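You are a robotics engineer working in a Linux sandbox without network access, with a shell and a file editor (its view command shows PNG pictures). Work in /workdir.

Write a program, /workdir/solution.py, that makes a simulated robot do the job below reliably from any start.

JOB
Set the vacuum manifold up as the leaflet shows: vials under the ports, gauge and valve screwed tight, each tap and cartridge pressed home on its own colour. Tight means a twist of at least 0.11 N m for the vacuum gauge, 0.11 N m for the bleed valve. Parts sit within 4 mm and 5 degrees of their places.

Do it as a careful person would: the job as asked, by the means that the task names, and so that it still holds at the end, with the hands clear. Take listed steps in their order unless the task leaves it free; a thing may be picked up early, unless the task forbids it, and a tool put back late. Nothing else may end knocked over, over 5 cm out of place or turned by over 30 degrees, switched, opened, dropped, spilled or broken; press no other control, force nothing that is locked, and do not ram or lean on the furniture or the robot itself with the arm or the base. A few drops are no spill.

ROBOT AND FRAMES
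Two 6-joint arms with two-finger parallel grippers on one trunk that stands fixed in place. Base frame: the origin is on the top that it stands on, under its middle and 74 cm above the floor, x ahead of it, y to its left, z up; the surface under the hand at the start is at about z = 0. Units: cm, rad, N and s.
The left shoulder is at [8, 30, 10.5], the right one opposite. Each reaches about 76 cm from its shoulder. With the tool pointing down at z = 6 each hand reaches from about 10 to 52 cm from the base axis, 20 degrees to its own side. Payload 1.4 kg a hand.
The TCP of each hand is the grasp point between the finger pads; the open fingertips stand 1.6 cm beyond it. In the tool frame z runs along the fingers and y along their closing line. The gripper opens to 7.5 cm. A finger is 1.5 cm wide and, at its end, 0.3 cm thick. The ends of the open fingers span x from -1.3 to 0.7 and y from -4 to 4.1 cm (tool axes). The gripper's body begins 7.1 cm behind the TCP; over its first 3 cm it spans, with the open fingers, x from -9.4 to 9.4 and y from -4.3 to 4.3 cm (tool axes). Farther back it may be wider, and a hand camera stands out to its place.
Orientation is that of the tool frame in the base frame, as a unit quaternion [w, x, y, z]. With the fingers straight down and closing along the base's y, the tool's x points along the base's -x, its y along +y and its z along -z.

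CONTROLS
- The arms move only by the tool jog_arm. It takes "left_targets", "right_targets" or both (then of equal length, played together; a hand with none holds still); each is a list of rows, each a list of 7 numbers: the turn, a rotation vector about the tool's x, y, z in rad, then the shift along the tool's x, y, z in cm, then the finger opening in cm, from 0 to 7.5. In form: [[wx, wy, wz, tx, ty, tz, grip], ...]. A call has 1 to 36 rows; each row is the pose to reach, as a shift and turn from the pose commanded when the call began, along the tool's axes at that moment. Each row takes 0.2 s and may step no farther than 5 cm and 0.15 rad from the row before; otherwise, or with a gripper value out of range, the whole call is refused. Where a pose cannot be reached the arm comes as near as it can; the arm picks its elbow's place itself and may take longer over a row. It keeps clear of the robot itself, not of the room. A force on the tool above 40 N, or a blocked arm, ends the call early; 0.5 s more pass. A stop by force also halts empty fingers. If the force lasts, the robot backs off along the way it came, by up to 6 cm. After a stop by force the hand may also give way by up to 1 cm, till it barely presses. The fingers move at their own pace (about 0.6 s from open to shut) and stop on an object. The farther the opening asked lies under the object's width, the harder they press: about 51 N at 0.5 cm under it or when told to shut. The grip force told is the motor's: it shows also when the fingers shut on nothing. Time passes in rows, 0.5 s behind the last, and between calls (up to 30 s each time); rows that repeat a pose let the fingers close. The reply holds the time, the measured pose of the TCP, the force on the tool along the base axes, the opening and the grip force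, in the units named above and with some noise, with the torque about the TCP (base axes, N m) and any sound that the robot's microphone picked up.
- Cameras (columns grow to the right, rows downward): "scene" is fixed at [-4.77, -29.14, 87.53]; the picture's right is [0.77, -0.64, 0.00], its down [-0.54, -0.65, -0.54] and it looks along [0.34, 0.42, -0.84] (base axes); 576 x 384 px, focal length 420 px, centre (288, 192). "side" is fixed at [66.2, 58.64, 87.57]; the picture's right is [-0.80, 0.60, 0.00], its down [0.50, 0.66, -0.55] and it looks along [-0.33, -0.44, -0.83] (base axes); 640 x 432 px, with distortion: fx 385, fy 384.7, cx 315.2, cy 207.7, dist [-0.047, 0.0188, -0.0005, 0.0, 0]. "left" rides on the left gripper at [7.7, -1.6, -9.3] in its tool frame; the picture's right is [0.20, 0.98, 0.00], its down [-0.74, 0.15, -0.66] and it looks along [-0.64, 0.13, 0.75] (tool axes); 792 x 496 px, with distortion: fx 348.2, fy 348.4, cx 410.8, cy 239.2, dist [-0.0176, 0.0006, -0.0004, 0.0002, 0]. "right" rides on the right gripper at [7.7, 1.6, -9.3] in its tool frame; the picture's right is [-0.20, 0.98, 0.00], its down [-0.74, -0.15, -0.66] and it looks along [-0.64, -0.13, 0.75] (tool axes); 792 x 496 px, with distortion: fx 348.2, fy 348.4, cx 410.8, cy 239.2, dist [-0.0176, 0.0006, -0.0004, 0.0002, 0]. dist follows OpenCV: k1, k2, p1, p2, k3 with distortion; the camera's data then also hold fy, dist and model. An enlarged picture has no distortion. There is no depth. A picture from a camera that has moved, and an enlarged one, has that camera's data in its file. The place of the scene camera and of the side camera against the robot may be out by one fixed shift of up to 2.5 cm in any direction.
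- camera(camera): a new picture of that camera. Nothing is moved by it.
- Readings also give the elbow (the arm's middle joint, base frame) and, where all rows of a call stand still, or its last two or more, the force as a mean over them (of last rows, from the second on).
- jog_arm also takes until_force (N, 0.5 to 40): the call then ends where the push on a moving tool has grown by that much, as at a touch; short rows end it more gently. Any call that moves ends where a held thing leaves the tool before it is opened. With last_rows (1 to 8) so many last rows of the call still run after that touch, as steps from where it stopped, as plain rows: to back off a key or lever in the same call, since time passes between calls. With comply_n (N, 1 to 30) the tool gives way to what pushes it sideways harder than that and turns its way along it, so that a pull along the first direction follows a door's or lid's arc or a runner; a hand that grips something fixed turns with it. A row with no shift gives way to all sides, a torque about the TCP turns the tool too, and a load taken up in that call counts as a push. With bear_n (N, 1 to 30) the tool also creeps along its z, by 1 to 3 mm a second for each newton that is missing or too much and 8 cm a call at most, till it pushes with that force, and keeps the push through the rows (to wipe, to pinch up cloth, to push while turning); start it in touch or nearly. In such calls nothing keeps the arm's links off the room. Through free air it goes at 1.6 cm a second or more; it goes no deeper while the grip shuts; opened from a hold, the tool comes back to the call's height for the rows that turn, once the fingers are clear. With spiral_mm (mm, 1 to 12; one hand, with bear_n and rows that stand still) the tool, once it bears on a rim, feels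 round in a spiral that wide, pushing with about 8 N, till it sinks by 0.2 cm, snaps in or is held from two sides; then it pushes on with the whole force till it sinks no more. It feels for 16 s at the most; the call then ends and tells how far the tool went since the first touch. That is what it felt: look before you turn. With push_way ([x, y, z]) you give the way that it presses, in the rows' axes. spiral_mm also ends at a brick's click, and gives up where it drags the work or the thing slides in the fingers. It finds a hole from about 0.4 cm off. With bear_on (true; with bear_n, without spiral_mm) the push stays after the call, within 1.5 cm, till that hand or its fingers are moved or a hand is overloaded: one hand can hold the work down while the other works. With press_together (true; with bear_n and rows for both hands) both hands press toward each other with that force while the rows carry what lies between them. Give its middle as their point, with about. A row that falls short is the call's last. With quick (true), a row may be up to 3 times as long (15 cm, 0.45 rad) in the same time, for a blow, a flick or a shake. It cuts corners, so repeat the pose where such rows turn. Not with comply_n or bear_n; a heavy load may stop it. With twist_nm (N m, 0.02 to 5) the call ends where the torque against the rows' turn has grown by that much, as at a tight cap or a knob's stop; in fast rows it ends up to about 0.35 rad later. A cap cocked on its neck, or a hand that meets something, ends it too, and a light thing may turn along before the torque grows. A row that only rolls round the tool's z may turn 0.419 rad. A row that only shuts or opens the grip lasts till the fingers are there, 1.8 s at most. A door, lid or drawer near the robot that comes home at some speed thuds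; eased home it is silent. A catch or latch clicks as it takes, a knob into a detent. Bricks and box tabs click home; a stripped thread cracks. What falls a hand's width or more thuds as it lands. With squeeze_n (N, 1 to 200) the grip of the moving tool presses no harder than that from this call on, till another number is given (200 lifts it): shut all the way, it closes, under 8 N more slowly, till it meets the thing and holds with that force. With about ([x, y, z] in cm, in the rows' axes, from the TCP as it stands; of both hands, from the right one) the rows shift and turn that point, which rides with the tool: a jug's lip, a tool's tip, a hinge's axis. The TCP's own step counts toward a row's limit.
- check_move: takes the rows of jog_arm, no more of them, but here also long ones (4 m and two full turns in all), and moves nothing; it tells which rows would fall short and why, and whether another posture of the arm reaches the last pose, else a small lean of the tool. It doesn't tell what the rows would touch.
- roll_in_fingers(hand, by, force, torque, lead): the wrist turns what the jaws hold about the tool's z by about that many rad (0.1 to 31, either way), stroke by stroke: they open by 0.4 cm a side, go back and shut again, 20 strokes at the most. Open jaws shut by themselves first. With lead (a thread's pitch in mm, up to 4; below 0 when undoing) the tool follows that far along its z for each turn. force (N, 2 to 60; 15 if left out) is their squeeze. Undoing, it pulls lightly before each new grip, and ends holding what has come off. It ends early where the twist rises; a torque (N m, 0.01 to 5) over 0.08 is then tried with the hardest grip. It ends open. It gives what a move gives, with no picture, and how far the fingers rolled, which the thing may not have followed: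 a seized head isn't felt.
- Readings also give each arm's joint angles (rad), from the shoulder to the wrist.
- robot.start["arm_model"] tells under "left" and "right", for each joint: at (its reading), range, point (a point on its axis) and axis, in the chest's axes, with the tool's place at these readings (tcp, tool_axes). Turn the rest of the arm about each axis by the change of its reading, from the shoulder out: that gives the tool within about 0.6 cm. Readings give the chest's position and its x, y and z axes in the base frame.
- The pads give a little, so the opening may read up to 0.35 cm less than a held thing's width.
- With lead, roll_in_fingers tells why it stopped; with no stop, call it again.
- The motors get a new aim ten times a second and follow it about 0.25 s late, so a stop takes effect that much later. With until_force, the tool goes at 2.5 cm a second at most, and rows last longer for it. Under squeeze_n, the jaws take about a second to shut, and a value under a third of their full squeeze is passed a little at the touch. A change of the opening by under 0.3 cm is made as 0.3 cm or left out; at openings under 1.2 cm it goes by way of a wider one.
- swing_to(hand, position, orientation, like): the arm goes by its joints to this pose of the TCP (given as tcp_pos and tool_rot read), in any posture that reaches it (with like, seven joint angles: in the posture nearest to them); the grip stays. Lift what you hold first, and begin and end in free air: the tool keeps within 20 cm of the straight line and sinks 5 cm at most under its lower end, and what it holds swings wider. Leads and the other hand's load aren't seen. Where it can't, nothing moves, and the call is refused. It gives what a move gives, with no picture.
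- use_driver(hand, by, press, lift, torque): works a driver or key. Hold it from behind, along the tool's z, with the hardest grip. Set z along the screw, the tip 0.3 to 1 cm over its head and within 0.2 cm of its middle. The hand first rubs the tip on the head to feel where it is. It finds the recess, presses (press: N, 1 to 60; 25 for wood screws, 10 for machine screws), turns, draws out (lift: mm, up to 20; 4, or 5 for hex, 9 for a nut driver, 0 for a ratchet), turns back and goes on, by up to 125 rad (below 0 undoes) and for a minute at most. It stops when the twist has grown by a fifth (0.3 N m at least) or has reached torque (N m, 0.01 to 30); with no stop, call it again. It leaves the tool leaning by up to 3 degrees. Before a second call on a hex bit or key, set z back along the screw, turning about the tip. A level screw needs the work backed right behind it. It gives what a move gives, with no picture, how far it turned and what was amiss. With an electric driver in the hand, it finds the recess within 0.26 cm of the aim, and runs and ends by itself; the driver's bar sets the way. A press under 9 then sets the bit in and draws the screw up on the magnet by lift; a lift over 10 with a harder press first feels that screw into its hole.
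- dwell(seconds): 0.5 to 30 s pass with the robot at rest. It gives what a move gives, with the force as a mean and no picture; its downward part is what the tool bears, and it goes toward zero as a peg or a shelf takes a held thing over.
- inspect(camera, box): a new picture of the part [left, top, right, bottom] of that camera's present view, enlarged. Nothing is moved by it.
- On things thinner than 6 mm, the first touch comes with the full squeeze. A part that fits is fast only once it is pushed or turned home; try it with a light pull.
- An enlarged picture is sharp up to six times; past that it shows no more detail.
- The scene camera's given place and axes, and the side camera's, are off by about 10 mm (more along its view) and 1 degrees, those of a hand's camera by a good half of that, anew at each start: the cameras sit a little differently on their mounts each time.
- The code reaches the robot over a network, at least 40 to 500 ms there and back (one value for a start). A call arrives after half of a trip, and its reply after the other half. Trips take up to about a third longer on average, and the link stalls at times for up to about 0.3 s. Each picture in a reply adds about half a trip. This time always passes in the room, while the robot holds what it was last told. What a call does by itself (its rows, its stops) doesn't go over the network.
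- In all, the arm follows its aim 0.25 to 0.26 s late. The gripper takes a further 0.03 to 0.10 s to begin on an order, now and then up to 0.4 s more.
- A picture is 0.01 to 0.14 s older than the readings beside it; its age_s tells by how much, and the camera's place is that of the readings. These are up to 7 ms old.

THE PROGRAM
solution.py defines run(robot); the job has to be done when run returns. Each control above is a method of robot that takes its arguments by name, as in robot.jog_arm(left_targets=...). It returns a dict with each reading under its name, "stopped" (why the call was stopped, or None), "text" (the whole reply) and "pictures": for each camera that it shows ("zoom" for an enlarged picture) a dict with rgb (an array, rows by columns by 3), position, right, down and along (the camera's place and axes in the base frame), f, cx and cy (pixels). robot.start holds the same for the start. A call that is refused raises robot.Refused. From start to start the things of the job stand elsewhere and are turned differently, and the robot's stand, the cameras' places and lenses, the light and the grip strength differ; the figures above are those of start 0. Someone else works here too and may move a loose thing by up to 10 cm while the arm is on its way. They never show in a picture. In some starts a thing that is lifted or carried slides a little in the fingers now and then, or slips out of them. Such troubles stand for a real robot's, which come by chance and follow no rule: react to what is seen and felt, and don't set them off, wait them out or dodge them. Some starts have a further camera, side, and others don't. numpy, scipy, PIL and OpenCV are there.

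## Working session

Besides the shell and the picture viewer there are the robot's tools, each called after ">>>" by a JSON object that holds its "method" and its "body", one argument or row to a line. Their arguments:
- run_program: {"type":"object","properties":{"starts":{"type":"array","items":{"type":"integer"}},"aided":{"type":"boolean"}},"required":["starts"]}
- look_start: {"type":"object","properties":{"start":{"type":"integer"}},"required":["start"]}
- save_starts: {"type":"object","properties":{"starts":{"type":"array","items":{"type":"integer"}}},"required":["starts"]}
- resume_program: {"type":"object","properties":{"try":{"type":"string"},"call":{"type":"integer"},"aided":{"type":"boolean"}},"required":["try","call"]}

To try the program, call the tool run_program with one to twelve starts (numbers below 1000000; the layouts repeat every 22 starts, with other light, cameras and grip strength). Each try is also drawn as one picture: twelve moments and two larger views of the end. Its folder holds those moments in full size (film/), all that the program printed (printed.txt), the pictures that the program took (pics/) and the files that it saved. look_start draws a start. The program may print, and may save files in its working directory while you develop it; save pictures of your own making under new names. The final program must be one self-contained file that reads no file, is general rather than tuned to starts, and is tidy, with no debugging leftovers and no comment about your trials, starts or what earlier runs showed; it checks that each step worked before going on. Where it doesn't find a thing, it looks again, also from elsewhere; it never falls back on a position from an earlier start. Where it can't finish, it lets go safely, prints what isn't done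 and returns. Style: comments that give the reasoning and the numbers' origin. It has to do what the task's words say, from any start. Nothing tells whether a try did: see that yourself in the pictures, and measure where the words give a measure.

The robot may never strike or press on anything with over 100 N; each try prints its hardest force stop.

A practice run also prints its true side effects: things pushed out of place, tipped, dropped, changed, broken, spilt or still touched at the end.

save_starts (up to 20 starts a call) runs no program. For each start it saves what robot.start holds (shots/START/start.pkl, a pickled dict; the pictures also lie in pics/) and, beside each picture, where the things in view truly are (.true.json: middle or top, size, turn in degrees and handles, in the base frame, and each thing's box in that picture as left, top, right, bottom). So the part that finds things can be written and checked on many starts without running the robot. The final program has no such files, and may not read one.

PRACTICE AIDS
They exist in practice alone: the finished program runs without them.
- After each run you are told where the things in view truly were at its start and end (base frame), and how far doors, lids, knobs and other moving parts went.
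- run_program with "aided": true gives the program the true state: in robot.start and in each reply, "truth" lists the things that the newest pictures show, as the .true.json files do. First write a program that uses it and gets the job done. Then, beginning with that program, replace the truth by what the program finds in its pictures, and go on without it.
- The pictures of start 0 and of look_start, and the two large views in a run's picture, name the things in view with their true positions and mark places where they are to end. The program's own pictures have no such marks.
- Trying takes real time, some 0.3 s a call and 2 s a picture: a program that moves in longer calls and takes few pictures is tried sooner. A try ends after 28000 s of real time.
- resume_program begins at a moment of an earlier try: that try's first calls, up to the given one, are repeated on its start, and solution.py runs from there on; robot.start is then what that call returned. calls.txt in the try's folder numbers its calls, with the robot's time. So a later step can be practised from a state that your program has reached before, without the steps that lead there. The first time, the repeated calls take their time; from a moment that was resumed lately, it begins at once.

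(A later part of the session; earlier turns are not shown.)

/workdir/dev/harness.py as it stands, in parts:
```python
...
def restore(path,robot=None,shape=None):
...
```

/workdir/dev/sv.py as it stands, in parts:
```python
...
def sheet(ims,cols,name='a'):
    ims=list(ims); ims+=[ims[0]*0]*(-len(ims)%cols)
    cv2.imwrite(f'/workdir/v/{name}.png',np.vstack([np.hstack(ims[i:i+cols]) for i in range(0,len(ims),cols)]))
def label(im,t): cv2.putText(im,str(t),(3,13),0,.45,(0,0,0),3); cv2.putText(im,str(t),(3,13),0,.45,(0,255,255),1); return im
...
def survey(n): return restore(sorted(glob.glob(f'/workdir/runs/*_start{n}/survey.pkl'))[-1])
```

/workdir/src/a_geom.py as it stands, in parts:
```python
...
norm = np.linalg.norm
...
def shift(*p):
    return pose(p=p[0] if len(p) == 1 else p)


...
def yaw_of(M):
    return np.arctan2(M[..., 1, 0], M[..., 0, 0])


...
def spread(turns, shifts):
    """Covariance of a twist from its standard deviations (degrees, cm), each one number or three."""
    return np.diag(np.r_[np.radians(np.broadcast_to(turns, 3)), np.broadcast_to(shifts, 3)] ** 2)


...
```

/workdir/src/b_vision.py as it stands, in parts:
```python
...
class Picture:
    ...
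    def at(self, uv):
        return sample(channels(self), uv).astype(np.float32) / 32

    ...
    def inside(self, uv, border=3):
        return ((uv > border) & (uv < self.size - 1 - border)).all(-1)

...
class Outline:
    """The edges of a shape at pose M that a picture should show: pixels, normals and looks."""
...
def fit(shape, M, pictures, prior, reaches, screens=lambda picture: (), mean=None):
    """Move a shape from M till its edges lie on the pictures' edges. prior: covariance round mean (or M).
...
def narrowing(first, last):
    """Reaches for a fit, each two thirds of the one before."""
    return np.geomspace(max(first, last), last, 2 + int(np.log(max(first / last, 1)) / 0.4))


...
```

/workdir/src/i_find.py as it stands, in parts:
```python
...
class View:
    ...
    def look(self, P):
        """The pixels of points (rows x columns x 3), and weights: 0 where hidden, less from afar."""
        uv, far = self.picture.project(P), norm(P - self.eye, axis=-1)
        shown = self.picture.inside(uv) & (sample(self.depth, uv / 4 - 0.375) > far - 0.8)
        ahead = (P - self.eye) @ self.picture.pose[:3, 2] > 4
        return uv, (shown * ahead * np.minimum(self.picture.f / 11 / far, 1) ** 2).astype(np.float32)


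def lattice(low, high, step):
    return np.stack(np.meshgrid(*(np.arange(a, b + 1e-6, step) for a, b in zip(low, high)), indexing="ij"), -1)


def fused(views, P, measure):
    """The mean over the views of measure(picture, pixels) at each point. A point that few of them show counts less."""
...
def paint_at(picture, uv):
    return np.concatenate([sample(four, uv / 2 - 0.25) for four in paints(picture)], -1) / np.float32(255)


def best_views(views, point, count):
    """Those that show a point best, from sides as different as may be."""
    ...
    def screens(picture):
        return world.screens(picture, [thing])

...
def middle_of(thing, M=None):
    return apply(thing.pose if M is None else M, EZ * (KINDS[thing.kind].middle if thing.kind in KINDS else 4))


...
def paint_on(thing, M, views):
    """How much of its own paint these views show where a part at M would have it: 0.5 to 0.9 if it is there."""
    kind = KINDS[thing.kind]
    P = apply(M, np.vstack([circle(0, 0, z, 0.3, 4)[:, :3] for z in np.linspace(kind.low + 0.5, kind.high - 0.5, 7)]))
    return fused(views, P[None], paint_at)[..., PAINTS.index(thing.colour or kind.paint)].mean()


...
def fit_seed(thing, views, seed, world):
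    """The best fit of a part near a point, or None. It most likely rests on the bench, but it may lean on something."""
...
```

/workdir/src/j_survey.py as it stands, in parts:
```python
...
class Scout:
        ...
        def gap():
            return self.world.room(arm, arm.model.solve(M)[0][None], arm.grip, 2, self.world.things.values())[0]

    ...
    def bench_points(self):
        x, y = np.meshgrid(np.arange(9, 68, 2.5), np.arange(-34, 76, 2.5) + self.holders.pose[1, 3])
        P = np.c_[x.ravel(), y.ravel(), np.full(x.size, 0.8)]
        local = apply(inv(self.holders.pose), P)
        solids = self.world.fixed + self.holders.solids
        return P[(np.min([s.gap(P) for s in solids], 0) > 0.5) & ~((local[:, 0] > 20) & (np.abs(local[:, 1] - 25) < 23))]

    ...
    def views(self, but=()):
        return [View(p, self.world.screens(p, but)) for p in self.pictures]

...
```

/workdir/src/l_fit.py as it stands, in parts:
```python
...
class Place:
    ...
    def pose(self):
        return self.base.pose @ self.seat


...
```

View /workdir/runs/016_start65/film.png

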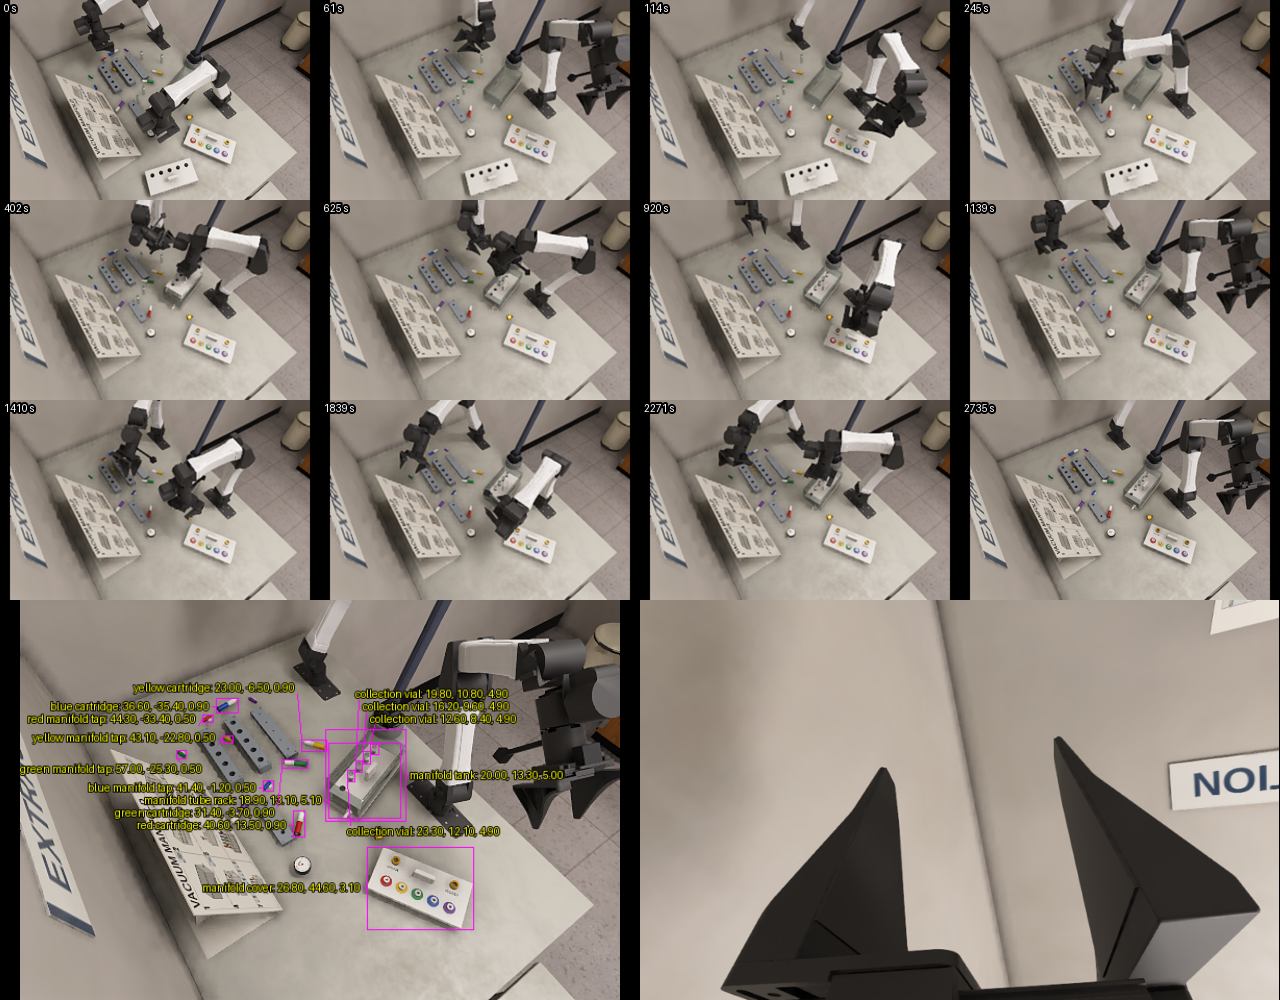

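```bash
cd /workdir/src; sed -n 130,291p j_survey.py; sed -n 1,125p i_find.py; head -12 ../runs/016_start65/log.txt | cut -c1-200
```

```text
        self.walls.pose = flat(40, beside + 27)
        for each in self.arms.values():
            each.anchor(each.read - [0, 0.4, 0, 0.15, 0, 0])
        self.park(self.arms["left"])
        patch = np.array(list(itertools.product(np.linspace(-11, 11, 5), np.linspace(-13, 26, 7), [2])))
        for off in (24, 24, 10, 38, 24, 0):
            P = patch + [40, beside + off, 0]
            Q = self.eyes.viewpoints(arm, P.mean(0), (28, 40), (50, 90))
            worth = self.eyes.shown(arm.side, arm.model.camera(Q), P, arm.grip).mean(1) + RANDOM.uniform(0, 0.2, len(Q))
            if any(self.go(arm, q) for q in Q[np.argsort(-worth)[:4]]):
                self.snap(arm)
            if self.holders.mark is not None:
                return
        raise Trouble("the holder blocks were not found")

    def calibration_view(self, arm):
        """Go where a sighting of a known thing tells most about the arm's flaws."""
        marked = [t for t in (self.holders, self.cover, self.rack) if t.mark is not None]
        Q = self.eyes.viewpoints(arm, [t.pose[:3, 3] + [0, 0, 3] for t in marked], (20, 42), (30, 90), 300)
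        cameras, worth = arm.model.camera(Q), np.zeros(len(Q))
        for thing in marked:
            P = apply(thing.pose, thing.shape.edges[::12, :3])
            share = self.eyes.shown(arm.side, cameras, P, arm.grip).mean(1)
            far = norm(cameras[:, :3, 3] - thing.pose[:3, 3], axis=1)
            # A whole thing seen from 25 cm gives its pose to about 0.15 degrees and 0.04 cm.
            sharp = np.linalg.inv(spread(0.15, 0.04)) * (share ** 2 * (share > 0.55) * (25 / far) ** 3)[:, None, None]
            gain = np.linalg.slogdet(np.eye(6) + sharp @ self.survey.doubt(arm.side, Q, thing.pose, thing.mark))[1]
            worth = np.maximum(worth, gain) + 0.2 * np.minimum(worth, gain)
        for k in np.argsort(0.3 * np.abs(Q - arm.q).max(1) - worth)[:4]:
            if self.go(arm, Q[k]):
                return self.snap(arm)

    def bench_points(self):
        x, y = np.meshgrid(np.arange(9, 68, 2.5), np.arange(-34, 76, 2.5) + self.holders.pose[1, 3])
        P = np.c_[x.ravel(), y.ravel(), np.full(x.size, 0.8)]
        local = apply(inv(self.holders.pose), P)
        solids = self.world.fixed + self.holders.solids
        return P[(np.min([s.gap(P) for s in solids], 0) > 0.5) & ~((local[:, 0] > 20) & (np.abs(local[:, 1] - 25) < 23))]

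    def covering_view(self, arm, P, distance=(24, 45), elevation=(45, 90), but=()):
        """Take the picture that adds most to what the pictures so far show of the points P."""
        solids = [s for t in self.world.things.values() if t.kind not in ("unseen", "vial", "walls") and t not in but
                  for s in t.solids]

        def sights(side, cameras):
            rays = cameras[:, None, :3, 3] - P
            sharp = np.minimum(1.35 * distance[0] / norm(rays, axis=2), 1) ** 2 * np.minimum(unit(rays)[..., 2] / 0.6, 1)
            return self.eyes.shown(side, cameras, P, 7.5, solids) * sharp, unit(rays)

        had = [sights(p.side, p.pose[None]) for p in self.pictures]
        lack = np.exp(-1.2 * sum((w[0] for w, _ in had), np.zeros(len(P))))
        Q = self.eyes.viewpoints(arm, RANDOM.choice(P, 60, p=lack / lack.sum()), distance, elevation, 70)
        if not len(Q):
            return
        worth, rays = sights(arm.side, arm.model.camera(Q))
        for w, known in had:        # a second look from the same side tells little
            worth = worth * (1 - 0.7 * w * ((rays * known).sum(2) > 0.93))
        worth = worth @ lack
        for k in np.argsort(-worth / (1 + 0.05 * np.abs(Q - arm.q).max(1)))[:4]:
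            if self.go(arm, Q[k]):
                self.snap(arm)
                return

    def look_at(self, P, count, **options):
        arm = self.nearest(P.mean(0))
        if norm(arm.mate.tool[:2, 3] - P.mean(0)[:2]) < 35:
            self.park(arm.mate)
        for _ in range(count):
            self.covering_view(arm, P, **options)

    def views(self, but=()):
        return [View(p, self.world.screens(p, but)) for p in self.pictures]

    def find_big(self, thing, low, high, foot):
        thing.pose = None
        views = self.views()
        if thing is self.leaflet:       # it stands behind the holders
            guesses = [self.holders.pose @ flat(x, y, yaw) for x in (15.5, 19) for y in (22, 25, 28) for yaw in (-0.05, 0.05)]
        else:
            guesses = tank_guesses(views, low, high) if thing is self.tank else plate_guesses(thing, views, low, high, foot)
        if thing is self.tank and thing.last_pose is not None:
            guesses.append(thing.last_pose)
        result = fit_big(thing, guesses, views, self.world)
        if result.score < 0.6 and thing.kind in ("rack", "cover") and not foot and norm(high - low) < 90:
            guesses = fallen_guesses(thing, views, (low + high) * [0.5, 0.5, 0] + 8 * EZ)
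            fallen = fit_big(thing, guesses, views, self.world, False)
            result = fallen if fallen.score > result.score + 0.05 else result
        log("big", thing.name, round(result.score, 2), result.seen, result.pose is not None and (result.pose[:2, 3], round(np.degrees(yaw_of(result.pose)))))  #dev
        if result.score > 0.3:
            thing.pose, thing.score = result.pose, result.score

    def search(self, things, P, rounds=6, foot=0.0):
        """Find these things near the points P in the pictures so far, and take more pictures till they are sure."""
        low, high = np.r_[P.min(0)[:2] - 5, 0.6], np.r_[P.max(0)[:2] + 5, P[:, 2].max() + 6.3]
        big, parts = ([t for t in things if (t.kind in KINDS) == small] for small in (False, True))
        for thing in things:
            thing.pose = None
        for thing in big:
            for k in range(rounds):
                self.find_big(thing, low - 8, high + 8, foot)
                if thing.pose is not None and (k or thing.score > 0.6):
                    break
                if thing.pose is None:
                    for side in SIDES:
                        self.look_over(P, side, 2)
                else:       # once it is roughly known, picture all its corners at once
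                    corners = apply(thing.pose, np.vstack([apply(s.M, lattice(-s.half, s.half, 2 * s.half.min()).reshape(-1, 3))
                                                           for s in thing.shape.solids[:4 - 3 * (thing is self.leaflet)]]))
                    self.look_at(corners[::len(corners) // 60 + 1], 2, distance=(30, 45), elevation=(30, 70), but=[thing])
            if self.calibrating and thing in (self.rack, self.cover) and thing.pose is not None:
                thing.mark = Mark(thing.pose)
                for picture in self.pictures:
                    self.sight(thing, picture)
                self.solve()
        if self.tank.pose is not None and self.leaflet.pose is not None:
            self.unseen.pose = None
        for k in range(rounds):
            unsure = [t for t in parts if t.pose is None or (t.score < SURE and k < 2)]
            if not unsure:
                break
            for thing in unsure:
                thing.pose = None
            hints = find_parts(self.world, self.views(), unsure, low, high)
            log("parts", [(t.name, None if t.pose is None else round(float(t.score), 2)) for t in unsure if t.score < SURE or t.pose is None], len(hints))  #dev
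            missing = any(t.pose is None for t in parts)
            if k == rounds - 1 or (k and not missing):
                break
            hints.sort(key=lambda point: point[1])
            while hints:        # one picture serves all places near each other
                near = [point for point in hints if norm(point - hints[0]) < 16]
                hints = [point for point in hints if norm(point - hints[0]) >= 16]
                self.look_at(np.vstack([point + [[0, 0, 0.8], [0.7, 0, 0.3], [-0.7, 0, 0.3]] for point in near]), 2,
                             distance=(19, 28), but=[t for t in parts if t.score < SURE])
            for side in SIDES if missing and k else ():
                self.look_over(P, side, 2)

    def look_over(self, P, side, count):
        own = P[P[:, 1] * SIDES[side] > -3]
        if len(own):
            self.look_at(own, count)

    def look_round(self):
        self.find_holders()
        P = self.bench_points()
        for side in ("right", "left"):
            arm = self.arms[side]
            for _ in range(4):
                self.calibration_view(arm)
            self.look_over(P, side, 2 + (P[:, 1] * SIDES[side] > -3).sum() // 150)
            for _ in range(5):
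                self.calibration_view(arm)
            if side == "right":
                self.park(arm)
        for picture in self.pictures:
            for thing in (self.holders, self.cover):
                self.sight(thing, picture)
        self.solve()
        self.search([self.leaflet, self.tank, self.rack] + [self.cover] * (self.cover.pose is None) + self.parts, P)
        self.calibrating = False
        for thing in (self.leaflet, self.tank):
            if thing.pose is None:
                raise Trouble(f"the {thing.name} was not found")
from h_eyes import *  #dev


# ======================================================================================
# Finding things in many calibrated pictures at once. What is really at a point in space
# shows there from every side, and what only lies behind it does not.
# ======================================================================================

PAINTS = [*COLOURS, "brass", "dark", "glass"]


@functools.lru_cache(maxsize=48)
def paints(picture):
    """At half size, from 0 to 255: how surely each pixel shows each of the paints (in two sets of four)."""
    image = cv2.resize(picture.image, None, fx=0.5, fy=0.5, interpolation=cv2.INTER_AREA)
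    light, green = image[..., 0], image[..., 3]
    grey = np.clip(3 - 10 * norm(image[..., 1:3], axis=2) / (light + 12), 0, 1)
    plain = cv2.erode(grey, np.ones((3, 3), np.uint8)) * (light > 30)
    # A vial is thin: the median round it is the tint of what lies behind.
    glass = (green - cv2.medianBlur(np.clip(green + 40, 0, 255).astype(np.uint8), 31) + 37) / 9 * plain
    dark = (0.45 - light / np.percentile(light, 70)) / 0.15 * grey
    layers = [colour_share(image, colour) for colour in (*COLOURS.values(), BRASS)] + [dark, glass]
    return [(np.clip(np.stack(layers[k:k + 4], -1), 0, 1) * 255).astype(np.uint8) for k in (0, 4)]


class View:
    """A picture, and how far its camera sees in each direction past the things that are known."""

    def __init__(self, picture, screens):
        self.picture, self.eye = picture, picture.pose[:3, 3]
        u, v = np.meshgrid(*(np.arange(1.5, n, 4) for n in picture.size))
        free = 150 * free_sight(screens, self.eye + 150 * picture.rays(np.stack([u, v], -1)), self.eye)
        self.depth = cv2.erode(free.reshape(u.shape).astype(np.float32), np.ones((3, 3), np.uint8))

    def look(self, P):
        """The pixels of points (rows x columns x 3), and weights: 0 where hidden, less from afar."""
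        uv, far = self.picture.project(P), norm(P - self.eye, axis=-1)
        shown = self.picture.inside(uv) & (sample(self.depth, uv / 4 - 0.375) > far - 0.8)
        ahead = (P - self.eye) @ self.picture.pose[:3, 2] > 4
        return uv, (shown * ahead * np.minimum(self.picture.f / 11 / far, 1) ** 2).astype(np.float32)


def lattice(low, high, step):
    return np.stack(np.meshgrid(*(np.arange(a, b + 1e-6, step) for a, b in zip(low, high)), indexing="ij"), -1)


def fused(views, P, measure):
    """The mean over the views of measure(picture, pixels) at each point. A point that few of them show counts less."""
    total, weights, rows = 0, 0.5, P.reshape(len(P), -1, 3)
    if not views:
        return np.zeros(P.shape[:-1] + (len(PAINTS),))
    for view in views:
        uv, weight = view.look(rows)
        total, weights = total + measure(view.picture, uv) * weight[..., None], weights + weight[..., None]
    return (total / weights).reshape(P.shape[:-1] + (-1,))


def paint_at(picture, uv):
    return np.concatenate([sample(four, uv / 2 - 0.25) for four in paints(picture)], -1) / np.float32(255)


def best_views(views, point, count):
    """Those that show a point best, from sides as different as may be."""
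    worth = np.array([view.look(point + lattice([-1, -1, 0], [1, 1, 0], 1)[:, :, 0])[1].mean() for view in views])
    sides, chosen = unit([view.eye - point for view in views]), []
    while len(chosen) < count and worth.max() > 0.03:
        k = worth.argmax()
        chosen.append(views[k])
        worth = worth * np.clip(angle_between(sides, sides[k]) / 0.5, 0.4, 1) * (np.arange(len(views)) != k)
    return chosen


def peaks(field, least, apart):
    """Indices of a field's local maxima over least, the highest first."""
    found = np.argwhere((field == ndimage.maximum_filter(field, 2 * apart + 1)) & (field > least))
    return found[np.argsort(-field[tuple(found.T)])]


# -------------------------------------------------------------------------- big things

def edge_directions(picture, uv):
    """An edge's direction as a complex number of twice its angle, so that both its signs add up."""
    grey = np.log(picture.at(uv)[..., 0] + 10)
    twice = (cv2.Sobel(grey, -1, 0, 1) + 1j * cv2.Sobel(grey, -1, 1, 0)) ** 2
    return (twice / (np.abs(twice) + 0.1 ** 2))[..., None]


def matches(maps, step, points, weights, count, yaws):
    """Where a pattern of points lies best on one of these maps: the merit, the map's number and the pose on it.
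    weights(yaw): those of the points."""
    size = [fft.next_fast_len(n + int(norm(points, axis=1).max() / step)) for n in maps.shape[1:]]
    spectra = fft.fft2(maps.astype(np.complex64), size)
    best, turns = np.zeros((2, *maps.shape), np.float32)
    for yaw in yaws:
        kernel = np.zeros(size, np.complex64)
        np.add.at(kernel, tuple(np.round(points @ rot(yaw * EZ)[:2, :2].T / step).astype(int).T), weights(yaw))
        merit = fft.ifft2(spectra * fft.fft2(kernel).conj()).real[:, :maps.shape[1], :maps.shape[2]]
        best, turns = np.maximum(best, merit), np.where(merit > best, np.float32(yaw), turns)
    return [(best[n, i, j], n, flat(step * i, step * j, float(turns[n, i, j]))) for n, i, j in peaks(best, 0, 4)[:count]]


def edge_guesses(views, planes, size, edges, step, yaws):
    """The merits and poses at which a thing's edges, which are all at one height, lie best in one of these planes."""
    grid, angles = lattice([0, 0, 0], [*size[:2], 0], step)[:, :, 0], np.arctan2(edges[:, 7], edges[:, 6])
    maps = np.array([ndimage.gaussian_filter(fused(views, apply(M, grid), edge_directions)[..., 0], 0.6) for M in planes])
    return [(merit, planes[n] @ M @ shift(0, 0, -edges[0, 2]))
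            for merit, n, M in matches(maps, step, edges[:, :2], lambda yaw: np.exp(2j * (angles + yaw)), 3, yaws)]


def both_ways(guesses):
    return [M @ turn(EZ, yaw) for M in guesses for yaw in (0, PI)]


def top_edges(plate):
    edges = plate.shape.edges
    return edges[edges[:, 2] == (RACK_TOP if plate.kind == "rack" else COVER_TOP)]


def plate_guesses(plate, views, low, high, foot):
    """The rack or the cover, by the edges of its top. foot: the height that it stands at."""
    edges = top_edges(plate)
    found = edge_guesses(views, [shift(*low[:2], foot + edges[0, 2])], high - low, edges, 0.35, np.radians(np.arange(0, 360, 3)))
    return both_ways(M for _, M in found)


[63 t142 c5 p28] big leaflet 0.6 345 (array([55.88, 11.64]), 1)
[63 t142 c6 p28] big tank 0.5 510 (array([18.16, 13.25]), 21)
[63 t142 c8 p28] big tank 0.5 510 (array([18.16, 13.25]), 21)
[63 t142 c9 p28] big rack 0.52 1379 (array([49.52, 47.59]), -17)
[67 t158 c11 p30] big rack 0.55 1828 (array([49.55, 47.57]), -17)
[67 t158 c28 p30] parts [('vial 5', None)] 1
[69 t184 c34 p31] parts [('vial 5', None)] 1
[81 t224 c39 p36] parts [('vial 5', None)] 2
[100 t281 c45 p44] parts [('vial 5', None)] 1
[114 t326 c51 p50] parts [('vial 5', None)] 2
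[126 t359 c59 p56] parts [('vial 5', None)] 2
[126 t359 c59 p56] missing ['unseen', 'vial 5']
```

```bash
cd /workdir/dev; cat > t4.py <<'E'
from sv import *
from m_job import *
S=restore('/workdir/runs/016_start65/survey.pkl')
print('holders',S.holders.pose[:3,3].round(1),'vials',[t.pose[:3,3].round(1) for t in S.vials if t.pose is not None], 'bluetap', middle_of(S.taps[3]).round(1))
X=np.array([63.8,-13.6,3.8]); V=S.views(); ims=[]
for i,v in enumerate(V):
    uv,w=v.look(X[None,None]); p=v.picture
    if p.inside(uv)[0,0]:
        u,vv=uv[0,0]; d=norm(X-v.eye); r=int(p.f*7/d)
        g=paint_at(p,uv)[0,0,-1]
        c=cv2.getRectSubPix(p.rgb[...,::-1].copy(),(2*r,2*r),(float(u),float(vv)))
        ims.append(label(cv2.resize(c,(200,200),interpolation=cv2.INTER_CUBIC),f'{i} d{d:.0f} w{w[0,0]:.2f} g{g:.2f}'))
print(len(V),len(ims)); os.system('rm -f /workdir/v/*.png'); sheet(ims[:24],6)
P=lattice(X-[3,3,3],X+[3,3,3],.7); c=fused(V,P,paint_at)[...,-1]; f=ndimage.gaussian_filter(c,[.6,.6,2]); print(c.max(),f.max(),P[np.unravel_index(f.argmax(),f.shape)])
E
python t4.py
```

```text
holders [ 39.5 -16.3   0. ] vials [array([ 15.9, -11.3,  -0. ]), array([37. ,  2.9,  0.1]), array([ 24.8, -20.1,   0.1]), array([42.4,  6.3,  0. ])] bluetap [ 57.8 -15.4   0.6]
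56 28
0.92382324 0.613002 [ 64.3 -13.1   1.5]
```

View /workdir/v/a.png

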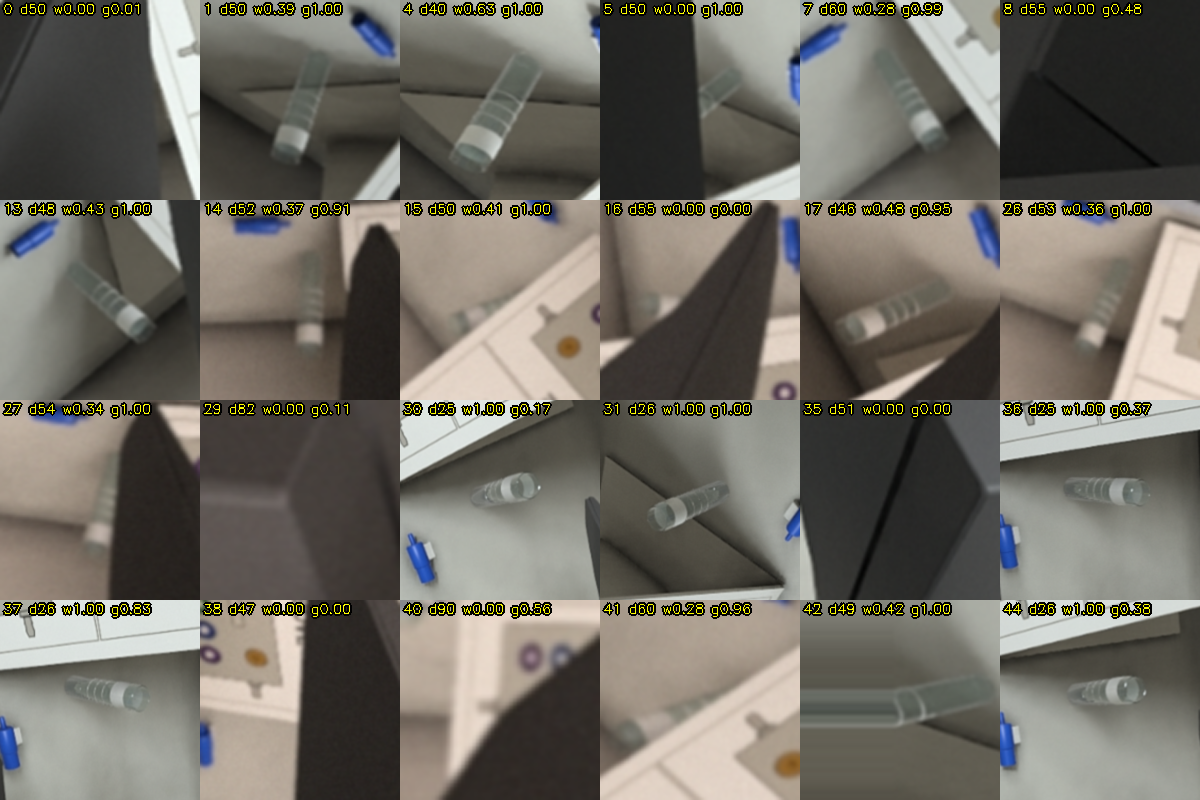

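```bash
cd /workdir/dev; cat >> t4.py <<'E'
import i_find
t=S.vials[4]; seed=np.array([64.3,-13.1,1.5])
for s in (seed,seed+[0,0,2]):
    r=fit_seed(t,V,s,S.world); print(r.score,r.seen,middle_of(t,r.pose).round(1),r.pose[:3,2].round(2),paint_on(t,r.pose,best_views(V,s,10)))
m=np.array([64.3,-13.1,3.8])
for k,th in S.world.things.items():
    for s in th.solids:
        if s.gap(m)<2.5: print(k,round(float(s.gap(m)),2),round(float(s.gap(seed)),2),s.centre.round(1),s.half.round(1))
print([round(float(s.gap(m)),1) for s in S.world.fixed])
print(S.leaflet.pose[:3,3],np.degrees(yaw_of(S.leaflet.pose)))
M=shift(64.3,-13.1,0)
for p in [v.picture for v in best_views(V,m,6)]:
    r=fit(t.shape,M,[p],spread(2,.3),narrowing(.6,.14),lambda p:S.world.screens(p)); print(round(r.score,2),r.seen,end='; ')
E
python t4.py; grep -n "def leaflet_shape" -A22 ../src/c_shapes.py;  grep -n "def walls_shape" -A8 ../src/c_shapes.py
```

```text
holders [ 39.5 -16.3   0. ] vials [array([ 15.9, -11.3,  -0. ]), array([37. ,  2.9,  0.1]), array([ 24.8, -20.1,   0.1]), array([42.4,  6.3,  0. ])] bluetap [ 57.8 -15.4   0.6]
56 28
0.92382324 0.613002 [ 64.3 -13.1   1.5]
0.2802950474183351 949 [ 64.2 -13.3   4. ] [-0.02  0.07  1.  ] 0.6428696
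0.2829989440337909 947 [ 64.2 -13.3   4. ] [-0.02  0.06  1.  ] 0.6297148
[59.1, 60.2, 60.7, 62.7, 67.3, 54.0, 55.5]
[55.88 11.64  0.01] 1.308498500310324
0.24 156; 0.29 156; 0.43 158; 0.42 161; 0.33 161; 0.21 156; 160:def leaflet_shape():
161-    """A card of 42 x 30 cm on a stand. It faces along -x and leans back by 30 degrees."""
162-    card = turn(EY, 0.52) @ frame(-EX, -EY)
163-    solids = [box(span(21.2), (0, 30.4), (-0.5, 0)).moved(card), box((6, 20), span(21.2), (0, 9))]
164-    return Shape(solids, [moved_edges(card, rectangle(span(21.18), (0.2, 30.4), 0, 40, 30, LIGHT))], clear=True)
165-
166-
167-# The grey holder blocks are screwed to the bench: x, y, half length, height, holes' pitch, radius and number.
168-HOLDERS = [(0, 0, 11.01, 3.0, 4.2, 0.805, 5), (9, 0, 11.01, 3.0, 4.2, 0.765, 5),
169-           (-9, 0, 11.01, 1.5, 4.2, 0.165, 5), (6.5, 27.02, 7.01, 1.5, 8.0, 0.5, 2)]
170-HOLDER_HOLES = np.array([[x, y + pitch * (k - (n - 1) / 2), height, r]
171-                         for x, y, _, height, pitch, r, n in HOLDERS for k in range(n)])
172-
173-
174-def holders_shape():
175-    solids, edges = [], [circle(*hole, 20 if hole[3] > 0.4 else 8, DARK) for hole in HOLDER_HOLES]
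176-    for x, y, half, height, *_ in HOLDERS:
177-        solids.append(box(span(2.01, x), span(half, y), (0, height)))
178-        edges += [rectangle(span(2.01, x), span(half, y), height, 4, 14),
179-                  rectangle(span(2.01, x), span(half, y), 0, 3, 8, DARK)]
180-    return Shape(solids, edges)
181-
182-
183:def walls_shape():
184-    """The bench stands in a corner of the room. In the holders' frame, as they are screwed to the bench."""
185-    return Shape([box((-70, 60), (-45, -35.3), (0, 120)), box((34, 50), (-45, 120), (0, 120))])
186-
187-
188-def unseen_shape():
189-    """Till all is found, the hands keep off all that may be there: the tank is 10 cm high, the leaflet 26."""
190-    return Shape([box((12, 90), (-90, 90), (0, 12)), box((53, 90), (-90, 90), (0, 28))])
191-
```

```bash
cd /workdir/src; sed -n 1,75p b_vision.py; grep -n "class Outline" -A95 b_vision.py; sed -n 1,50p c_shapes.py
```

```text
from a_geom import *  #dev


# ======================================================================================
# Pictures, shapes, and the fit of a shape's edges to pictures
# ======================================================================================

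# Brightness and two colour differences. They are linear in R, G, B, so blur does not move an edge.
OPPONENT = np.array([[1 / 3, 1 / 3, 1 / 3], [0.7, -0.7, 0], [0.4, 0.4, -0.8]], np.float32)
# What lies inside an edge, against outside. The fourth channel is the faint green of glass.
LIGHT, DARK, GLASS, ANY = np.eye(4)[0], -np.eye(4)[0], np.eye(4)[3], np.zeros(4)


def tint(rgb):
    v = OPPONENT @ np.array(rgb, float)
    return unit([0, v[1], v[2], 0])


COLOURS = {"red": tint([175, 30, 30]), "yellow": tint([205, 165, 25]), "green": tint([30, 125, 60]),
           "blue": tint([25, 65, 165]), "purple": tint([105, 45, 150])}       # in the ports' order
BRASS = tint([170, 115, 20])


class Picture:
    """One picture with its camera's data. pose is the best knowledge of where the camera stood."""

    def __init__(self, data, balance=None):
        self.rgb = data["rgb"]
        self.f, self.fy = data["f"], data.get("fy", data["f"])
        self.centre = np.array([data["cx"], data["cy"]])
        self.dist = np.array(data.get("dist", np.zeros(5)), float)
        self.given = self.pose = trued(pose(np.array([data["right"], data["down"], data["along"]]).T, data["position"]))
        self.size = np.array(self.rgb.shape[1::-1])
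        self.balance = self.grey_balance() if balance is None else balance
        self.side = self.q = self.opening = None

    def grey_balance(self):
        """Gains that make the bench, which fills most of a picture, grey."""
        px = self.rgb[::6, ::6].reshape(-1, 3).astype(float)
        grey = (px.min(1) > 0.6 * px.max(1)) & (px.max(1) < 250) & (px.mean(1) > np.percentile(px.mean(1), 40))
        middle = np.median(px[grey], 0) if grey.sum() > 50 else np.ones(3)
        return (middle.mean() / middle).astype(np.float32)

    @property
    def image(self):
        return channels(self).astype(np.float32) / 32

    def at(self, uv):
        return sample(channels(self), uv).astype(np.float32) / 32

    def pixels(self, P):
        """Pixels of points given in the camera's frame."""
        z = np.maximum(P[..., 2], 0.3)
        x, y = np.clip(P[..., 0] / z, -3, 3), np.clip(P[..., 1] / z, -3, 3)
        k1, k2, p1, p2, _ = self.dist
        r = x * x + y * y
        g = 1 + r * (k1 + k2 * r)
        return np.stack([self.f * (x * g + 2 * p1 * x * y + p2 * (r + 2 * x * x)),
                         self.fy * (y * g + p1 * (r + 2 * y * y) + 2 * p2 * x * y)], -1) + self.centre

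    def project(self, P):
        return self.pixels((np.asarray(P, float) - self.pose[:3, 3]) @ self.pose[:3, :3])

    def inside(self, uv, border=3):
        return ((uv > border) & (uv < self.size - 1 - border)).all(-1)

    def rays(self, uv):
        K = np.array([[self.f, 0, self.centre[0]], [0, self.fy, self.centre[1]], [0, 0, 1]])
        xy = cv2.undistortPoints(np.asarray(uv, float).reshape(-1, 1, 2), K, self.dist)[:, 0]
        return unit(np.c_[xy, np.ones(len(xy))] @ self.pose[:3, :3].T)

    def on_level(self, uv, z):
        d = self.rays(uv)
        return self.pose[:3, 3] + d * ((z - self.pose[2, 3]) / np.minimum(d[:, 2], -0.02))[:, None]

218:class Outline:
219-    """The edges of a shape at pose M that a picture should show: pixels, normals and looks."""
220-
221-    def __init__(self, picture, shape, M, screens=()):
222-        self.picture, self.faint = picture, shape.faint
223-        rows = shape.seen_from(apply(inv(M), picture.pose[:3, 3]))
224-        self.all = len(rows)
225-        to_camera = inv(picture.pose) @ M
226-        P = apply(to_camera, rows[:, :3])
227-        keep = (P[:, 2] > 2) & picture.inside(picture.pixels(P))
228-        keep[keep] = ~hidden(screens, apply(M, rows[keep, :3]), picture.pose[:3, 3], -0.1)
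229-        self.rows = rows[keep]
230-        self.points, self.look = self.rows[:, :3], self.rows[:, 9:]
231-        self.scale = picture.f / P[keep, 2].mean() if keep.any() else 1         # px for a cm
232-        self.place(M)
233-
234-    def place(self, M):
235-        to_camera = inv(self.picture.pose) @ M
236-        self.uv, along, out = self.picture.pixels(apply(to_camera, np.vstack(
237-            [self.points, self.points + 0.01 * self.rows[:, 3:6], self.points + 0.01 * self.rows[:, 6:9]]))
238-        ).reshape(3, -1, 2)
239-        normal = unit((along - self.uv)[:, ::-1] * [1, -1])
240-        self.normal = normal * np.where((normal * (out - self.uv)).sum(1) < 0, -1, 1)[:, None]
241-
242-    def contrast(self, reach, step=0.5):
243-        """How well the picture shows each edge at offsets along its normal (1: a fair edge)."""
244-        gap = max(1, round(1 / step))
245-        offsets = np.arange(-round(reach / step) - 2 * gap, round(reach / step) + 2 * gap + 1) * step
246-        v = self.picture.at(self.uv[:, None] + offsets[:, None] * self.normal[:, None])
247-        change = v[:, gap:-3 * gap] - v[:, 3 * gap:-gap]
248-        # In the shade a colour is faint, but its share of the brightness stays. Where that share steps, so does an edge.
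249-        hue = (v[..., 1:3] * self.look[:, None, 1:3]).sum(2) / (v[..., 0] + 12)
250-        any_step = ~self.look.any(1)[:, None] | (hue[:, :-4 * gap] > np.maximum(hue[:, 4 * gap:], 0) + 0.07)
251-        strength = np.where(any_step, norm(change[..., :3], axis=2), (change * self.look[:, None]).sum(2))
252-        # A fair edge steps by 5 % of the brightness round it, and by more than the grain.
253-        return offsets[2 * gap:-2 * gap], strength / (2.5 + 0.05 * v[:, 2 * gap:-2 * gap, 0]) / self.faint
254-
255-    def match(self, reach):
256-        """For each point the offset (px) of the edge that it most likely is, and whether there is one."""
257-        offsets, c = self.contrast(reach + 0.5, max(0.5, reach / 16))
258-        peak = (c[:, 1:-1] >= c[:, :-2]) & (c[:, 1:-1] > c[:, 2:]) & (c[:, 1:-1] > 1)
259-        merit = peak * np.sqrt(np.abs(c[:, 1:-1])) * np.exp(-0.5 * (offsets[1:-1] / (0.7 * reach)) ** 2)
260-        k, i = np.arange(len(c)), merit.argmax(1) + 1
261-        a, b, d = c[k, i - 1], c[k, i], c[k, i + 1]
262-        fine = 0.5 * (a - d) / np.minimum(a - 2 * b + d, -1e-6) * (offsets[1] - offsets[0])
263-        return offsets[i] + np.clip(fine, -1, 1), peak.any(1)
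264-
265-    def support(self, moves, slack, count):
266-        """How well the picture shows about count of the edges, give or take slack, after each of these moves (px)."""
267-        pick = slice(None, None, max(1, len(self.points) // count))
268-        uv, normal, look = self.uv[pick] + moves[:, None], self.normal[pick] * slack * 0.8, self.look[pick]
269-        a, b = self.picture.at(uv - normal), self.picture.at(uv + normal)
270-        c = np.where(look.any(1), ((a - b) * look).sum(2), 0.6 * norm((a - b)[..., :3], axis=2))
271-        return np.tanh(np.maximum(c, -2) / (2.5 + 0.025 * (a + b)[..., 0]) / (3 * self.faint)).mean(1)
272-
273-    def jacobian(self, M):
274-        """Pixels along the normal for each unit of a twist in the shape's frame."""
275-        to_camera = inv(self.picture.pose) @ M
276-        P = apply(to_camera, self.points)
277-        g = self.normal * self.picture.f / P[:, 2:]
278-        g = np.c_[g, -(g * P[:, :2]).sum(1) / P[:, 2]] @ to_camera[:3, :3]
279-        return np.c_[np.cross(self.points, g), g]
280-
281-
282-class Fit:
283-    """pose; info: what the pictures tell about it; seen: edge points in view; score: the share found."""
284-
285-    def __init__(self, M, info, seen, score):
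286-        self.pose, self.info, self.seen, self.score = M, info, seen, score
287-
288-
289-def fit(shape, M, pictures, prior, reaches, screens=lambda picture: (), mean=None):
290-    """Move a shape from M till its edges lie on the pictures' edges. prior: covariance round mean (or M).
291-    reaches: how far (cm, but 2 px at least) an edge is sought in each round."""
292-    mean = M if mean is None else mean
293-    stiffness = np.linalg.inv(prior)
294-    for n, reach in enumerate(reaches):
295-        if n % 2 == 0:
296-            outlines = [o for o in (Outline(p, shape, M, screens(p)) for p in pictures) if len(o.points) > 3]
297-        if not outlines:
298-            return Fit(M, np.zeros((6, 6)), 0, 0.0)
299-        rows, seen = [], 0
300-        for o in outlines:
301-            o.place(M)
302-            pixels = np.clip(reach * o.scale, 2, 60)
303-            offset, ok = o.match(pixels)
304-            rows.append(np.c_[o.jacobian(M), offset, np.full(len(ok), pixels)][ok])
305-            seen += len(ok)
306-        rows = np.vstack(rows)
307-        J, error, pixels = rows[:, :6], rows[:, 6], rows[:, 7]
308-        back, x = to_twist(inv(M) @ mean), np.zeros(6)
309-        # Neighbouring points err alike, so each counts as no better than 1.5 px.
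310-        for width in (0.5, 0.35, 0.25, 0.25, 0.25):
311-            weight = 1 / (1 + ((error - J @ x) / (width * pixels)) ** 2) ** 2 / np.maximum(1.5, pixels / 2) ** 2
312-            info = J.T @ (J * weight[:, None])
313-            x = np.linalg.solve(info + stiffness, J.T @ (weight * error) + stiffness @ back)
from b_vision import *  #dev


# ======================================================================================
# The things of the kit. Sizes are measured in calibrated hand pictures, to about 0.03 cm.
# Each frame has z = 0 at the thing's foot and z up as it is to stand in the end.
# ======================================================================================

def span(half, middle=0.0):
    return middle - half, middle + half


def turned_edges(eye, profile, looks, step):
    """The outline of a turned part. profile: (radius, z) from foot to top; looks: one for each stretch."""
    rows, profile = [], np.array(profile, float)
    normals = unit(np.diff(profile, axis=0)[:, ::-1] * [1, -1])
    for k, look in enumerate(looks):
        (r0, z0), (r1, z1) = profile[k:k + 2]
        if z1 - z0 > 0.25:
            rows.append(flanks(eye, z0, z1, r0, r1, max(3, round((z1 - z0) / step)), look))
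        if k and normals[k - 1, 0] * normals[k, 1] - normals[k - 1, 1] * normals[k, 0] > 0.2:
            # A rim is an outline where one of its two faces is turned to the eye and the other is not.
            rim = circle(0, 0, z0, r0, max(12, round(2 * PI * r0 / step)), look)
            faces = [rim[:, 6:9] * n[0] + EZ * n[1] for n in normals[k - 1:k + 1]]
            a, b = ((f * unit(eye - rim[:, :3])).sum(1) for f in faces)
            rim[:, 6:9] = unit(faces[0] + faces[1])
            rows.append(rim[a * b < 0])
    return np.vstack(rows)


def turned(profile, looks, marks=(), extra=(), step=0.2, faint=1.0):
    """A round part. marks: (z, radius, look above it) of lines painted round it."""
    solids = [cone(z0, z1, r0, r1) for (r0, z0), (r1, z1) in zip(profile, profile[1:]) if z1 > z0]
    rings = [circle(0, 0, z, r, 24, look) for z, r, look in marks]
    for ring in rings:
        ring[:, 6:9] = -EZ
    return Shape(solids, [*rings, *extra], lambda eye: turned_edges(eye, profile, looks, step), faint)


def box_outline(eye, x, y, z, n, look=ANY):
    """Those edges of a box where a face that is turned to the eye meets one that is not."""
    rows, ends = [], np.array([x, y, z], float)
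    for k in range(3):
        i, j = (k + 1) % 3, (k + 2) % 3
        for s, t in ((0, 0), (0, 1), (1, 0), (1, 1)):
            if ((eye[i] > ends[i, s]) == s) != ((eye[j] > ends[j, t]) == t):
                a, out = np.zeros((2, 3)), np.zeros(3)
                a[:, k], a[:, i], a[:, j], out[[i, j]] = ends[k] + [0.08, -0.08], ends[i, s], ends[j, t], [s - .5, t - .5]
                rows.append(line(*a, n, out, look))
    return np.vstack([NO_EDGES, *rows])
```

```bash
cd /workdir/src; grep -n "def channels" -B2 -A14 b_vision.py; cat ../dev/f10.py; cat > ../dev/t5.py <<'E'
from sv import *
from m_job import *
import b_vision
def mk(th):
    def contrast(self, reach, step=0.5):
        gap = max(1, round(1 / step))
        offsets = np.arange(-round(reach / step) - 2 * gap, round(reach / step) + 2 * gap + 1) * step
        v = self.picture.at(self.uv[:, None] + offsets[:, None] * self.normal[:, None])
        change = v[:, gap:-3 * gap] - v[:, 3 * gap:-gap]
        hue = (v[..., 1:3] * self.look[:, None, 1:3]).sum(2) / (v[..., 0] + 12)
        any_step = ~self.look.any(1)[:, None] | (hue[:, :-4 * gap] > np.maximum(hue[:, 4 * gap:], 0) + 0.07)
        green = v[..., 3] * np.sign(self.look[:, None, 3])
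        any_step |= green[:, :-4*gap] - green[:, 4*gap:] > th
        strength = np.where(any_step, norm(change[..., :3], axis=2), (change * self.look[:, None]).sum(2))
        return offsets[2 * gap:-2 * gap], strength / (2.5 + 0.05 * v[:, 2 * gap:-2 * gap, 0]) / self.faint
    return contrast
rng=np.random.default_rng(0)
for run in (65,58,60,62,64):
    S=restore(f'/workdir/runs/016_start{run}/survey.pkl'); V=S.views()
    Ms=[t.pose for t in S.vials if t.pose is not None]+[shift(64.3,-13.2,0)]*(run==65)
    false=[shift(*p[:2],0) for p in rng.choice(S.bench_points(),4)]+[S.tank.pose@shift(11,5.5,0),S.tank.pose@shift(0,5.5,0)]
    for t in S.vials: t.pose=None
    for th in (99,8,5,3):
        b_vision.Outline.contrast=mk(th); o=[]
        for M in Ms+false:
            ps=[v.picture for v in best_views(V,M[:3,3]+[0,0,3.8],6)]
            o.append(round(fit(S.vials[0].shape,M,ps,spread(2,.3),narrowing(.6,.14),lambda p:S.world.screens(p)).score,2))
        print(run,th,*o[:len(Ms)],'| false',*o[len(Ms):])
E
cd ../dev; python t5.py
```

```text
76-
77-@functools.lru_cache(maxsize=32)
78:def channels(picture):
79-    """Brightness, two colour differences and the tint of glass, in 32nds to save memory."""
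80-    smooth = cv2.GaussianBlur(picture.rgb.astype(np.float32), (0, 0), 0.7)
81-    # Glass is about 4 % greener than what lies behind it. The logarithm makes that the same in the shade.
82-    logs = cv2.log(cv2.transform(cv2.GaussianBlur(smooth, (0, 0), 1.1), np.c_[np.diag(picture.balance), [8] * 3]))
83-    green = np.clip(cv2.transform(logs, np.float32([[-0.6, 1, -0.4]])), -0.05, 0.12) * 700
84-    return (cv2.merge([cv2.transform(smooth, OPPONENT * picture.balance), green]) * 32).astype(np.int16)
85-
86-
87-def sample(image, uv):
88-    """The image's values at pixels uv (rows x columns x 2), interpolated."""
89-    return cv2.remap(image, np.ascontiguousarray(uv, np.float32), None, cv2.INTER_LINEAR,
90-                     borderMode=cv2.BORDER_REPLICATE)
91-
92-
from sv import *
from m_job import *
for n in map(int,sys.argv[1:]):
    S=restore(f'/tmp/found{n}.pkl' if n<11 else f'/workdir/runs/014_start{n+22}/survey.pkl'); old=S; 
    S.parts=[t for t in S.world.things.values() if t.kind in KINDS]
    P=S.bench_points(); low,high=np.r_[P.min(0)[:2]-5,.6],np.r_[P.max(0)[:2]+5,7.1]
    was={t.name:(t.pose,getattr(t,'score',0)) for t in S.world.things.values()}
    for t in S.parts+[S.rack,S.tank]: t.pose=t.last_pose=None
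    import j_survey; j_survey.log=lambda *a:0; t0=time.time(); out=[]
    for t in (S.tank,S.rack,S.cover):
        S.find_big(t,low-8,high+8,0); M=was[t.name][0]
        out.append(f"{t.name} {t.score:.2f} yaw {np.degrees(yaw_of(t.pose)):.0f} d {norm(t.pose[:3,3]-M[:3,3]):.1f} {np.degrees(yaw_of(inv(M)@t.pose)):.0f}" if t.pose is not None else t.name+' NONE')
    find_parts(S.world,S.views(),S.parts,low,high)
    for t in S.parts:
        c=[(norm(middle_of(t)-middle_of(t,was[u.name][0])),was[u.name][1],np.degrees(angle_between(t.pose[:3,2],was[u.name][0][:3,2]))) for u in S.parts if (u.kind,u.colour)==(t.kind,t.colour) and was[u.name][0] is not None and t.pose is not None]
        if t.pose is None: out.append(f'{t.name}: NONE (was {was[t.name][1]:.2f})')
        elif not c: out.append(f'{t.name}: NEW {t.score:.2f}')
        else:
            d,sc,an=min(c)
            if d>.4 or an>15 or t.score<SURE: out.append(f'{t.name}: {t.score:.2f} was {sc:.2f} d {d:.1f} {an:.0f}deg')
    print(n,f'{time.time()-t0:.0f}s',' | '.join(out),flush=True)
    for t in S.parts:
        if t.pose is None and t.kind!='vial' and was[t.name][0] is not None: t.pose=was[t.name][0]
    S.pictures=[]; S.sighted=set(); save(S,f'sv/{n}')
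65 99 0.69 0.61 0.53 0.57 0.29 | false 0.07 0.1 0.11 0.02 0.08 0.08
65 8 0.71 0.62 0.56 0.63 0.36 | false 0.07 0.1 0.12 0.02 0.08 0.08
65 5 0.72 0.64 0.57 0.64 0.41 | false 0.08 0.1 0.11 0.04 0.1 0.07
65 3 0.72 0.64 0.58 0.65 0.47 | false 0.07 0.1 0.12 0.04 0.08 0.08
58 99 0.73 0.74 0.7 0.7 0.65 | false 0.02 0.01 0.04 0.02 0.12 0.1
58 8 0.74 0.77 0.71 0.72 0.7 | false 0.02 0.01 0.04 0.02 0.12 0.11
58 5 0.74 0.78 0.72 0.73 0.69 | false 0.01 0.01 0.04 0.03 0.12 0.12
58 3 0.74 0.78 0.72 0.73 0.69 | false 0.01 0.02 0.04 0.02 0.12 0.11
60 99 0.71 0.77 0.7 0.57 0.4 | false 0.02 0.01 0.0 0.0 0.13 0.11
60 8 0.78 0.77 0.72 0.61 0.54 | false 0.02 0.02 0.0 0.0 0.13 0.12
60 5 0.78 0.77 0.72 0.62 0.57 | false 0.02 0.02 0.0 0.0 0.13 0.12
60 3 0.78 0.77 0.73 0.63 0.57 | false 0.03 0.02 0.0 0.0 0.13 0.12
62 99 0.71 0.65 0.64 0.62 0.58 | false 0.08 0.09 0.03 0.03 0.09 0.1
62 8 0.77 0.69 0.65 0.67 0.63 | false 0.09 0.09 0.02 0.03 0.09 0.12
62 5 0.8 0.69 0.65 0.67 0.64 | false 0.09 0.1 0.03 0.03 0.12 0.12
62 3 0.81 0.7 0.65 0.69 0.65 | false 0.1 0.1 0.03 0.03 0.11 0.12
64 99 0.72 0.66 0.51 0.52 0.48 | false 0.08 0.1 0.07 0.07 0.17 0.14
64 8 0.73 0.66 0.65 0.6 0.59 | false 0.09 0.1 0.07 0.07 0.27 0.15
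64 5 0.73 0.67 0.67 0.62 0.61 | false 0.1 0.1 0.08 0.08 0.28 0.16
64 3 0.74 0.68 0.68 0.64 0.63 | false 0.1 0.11 0.1 0.1 0.23 0.16
```

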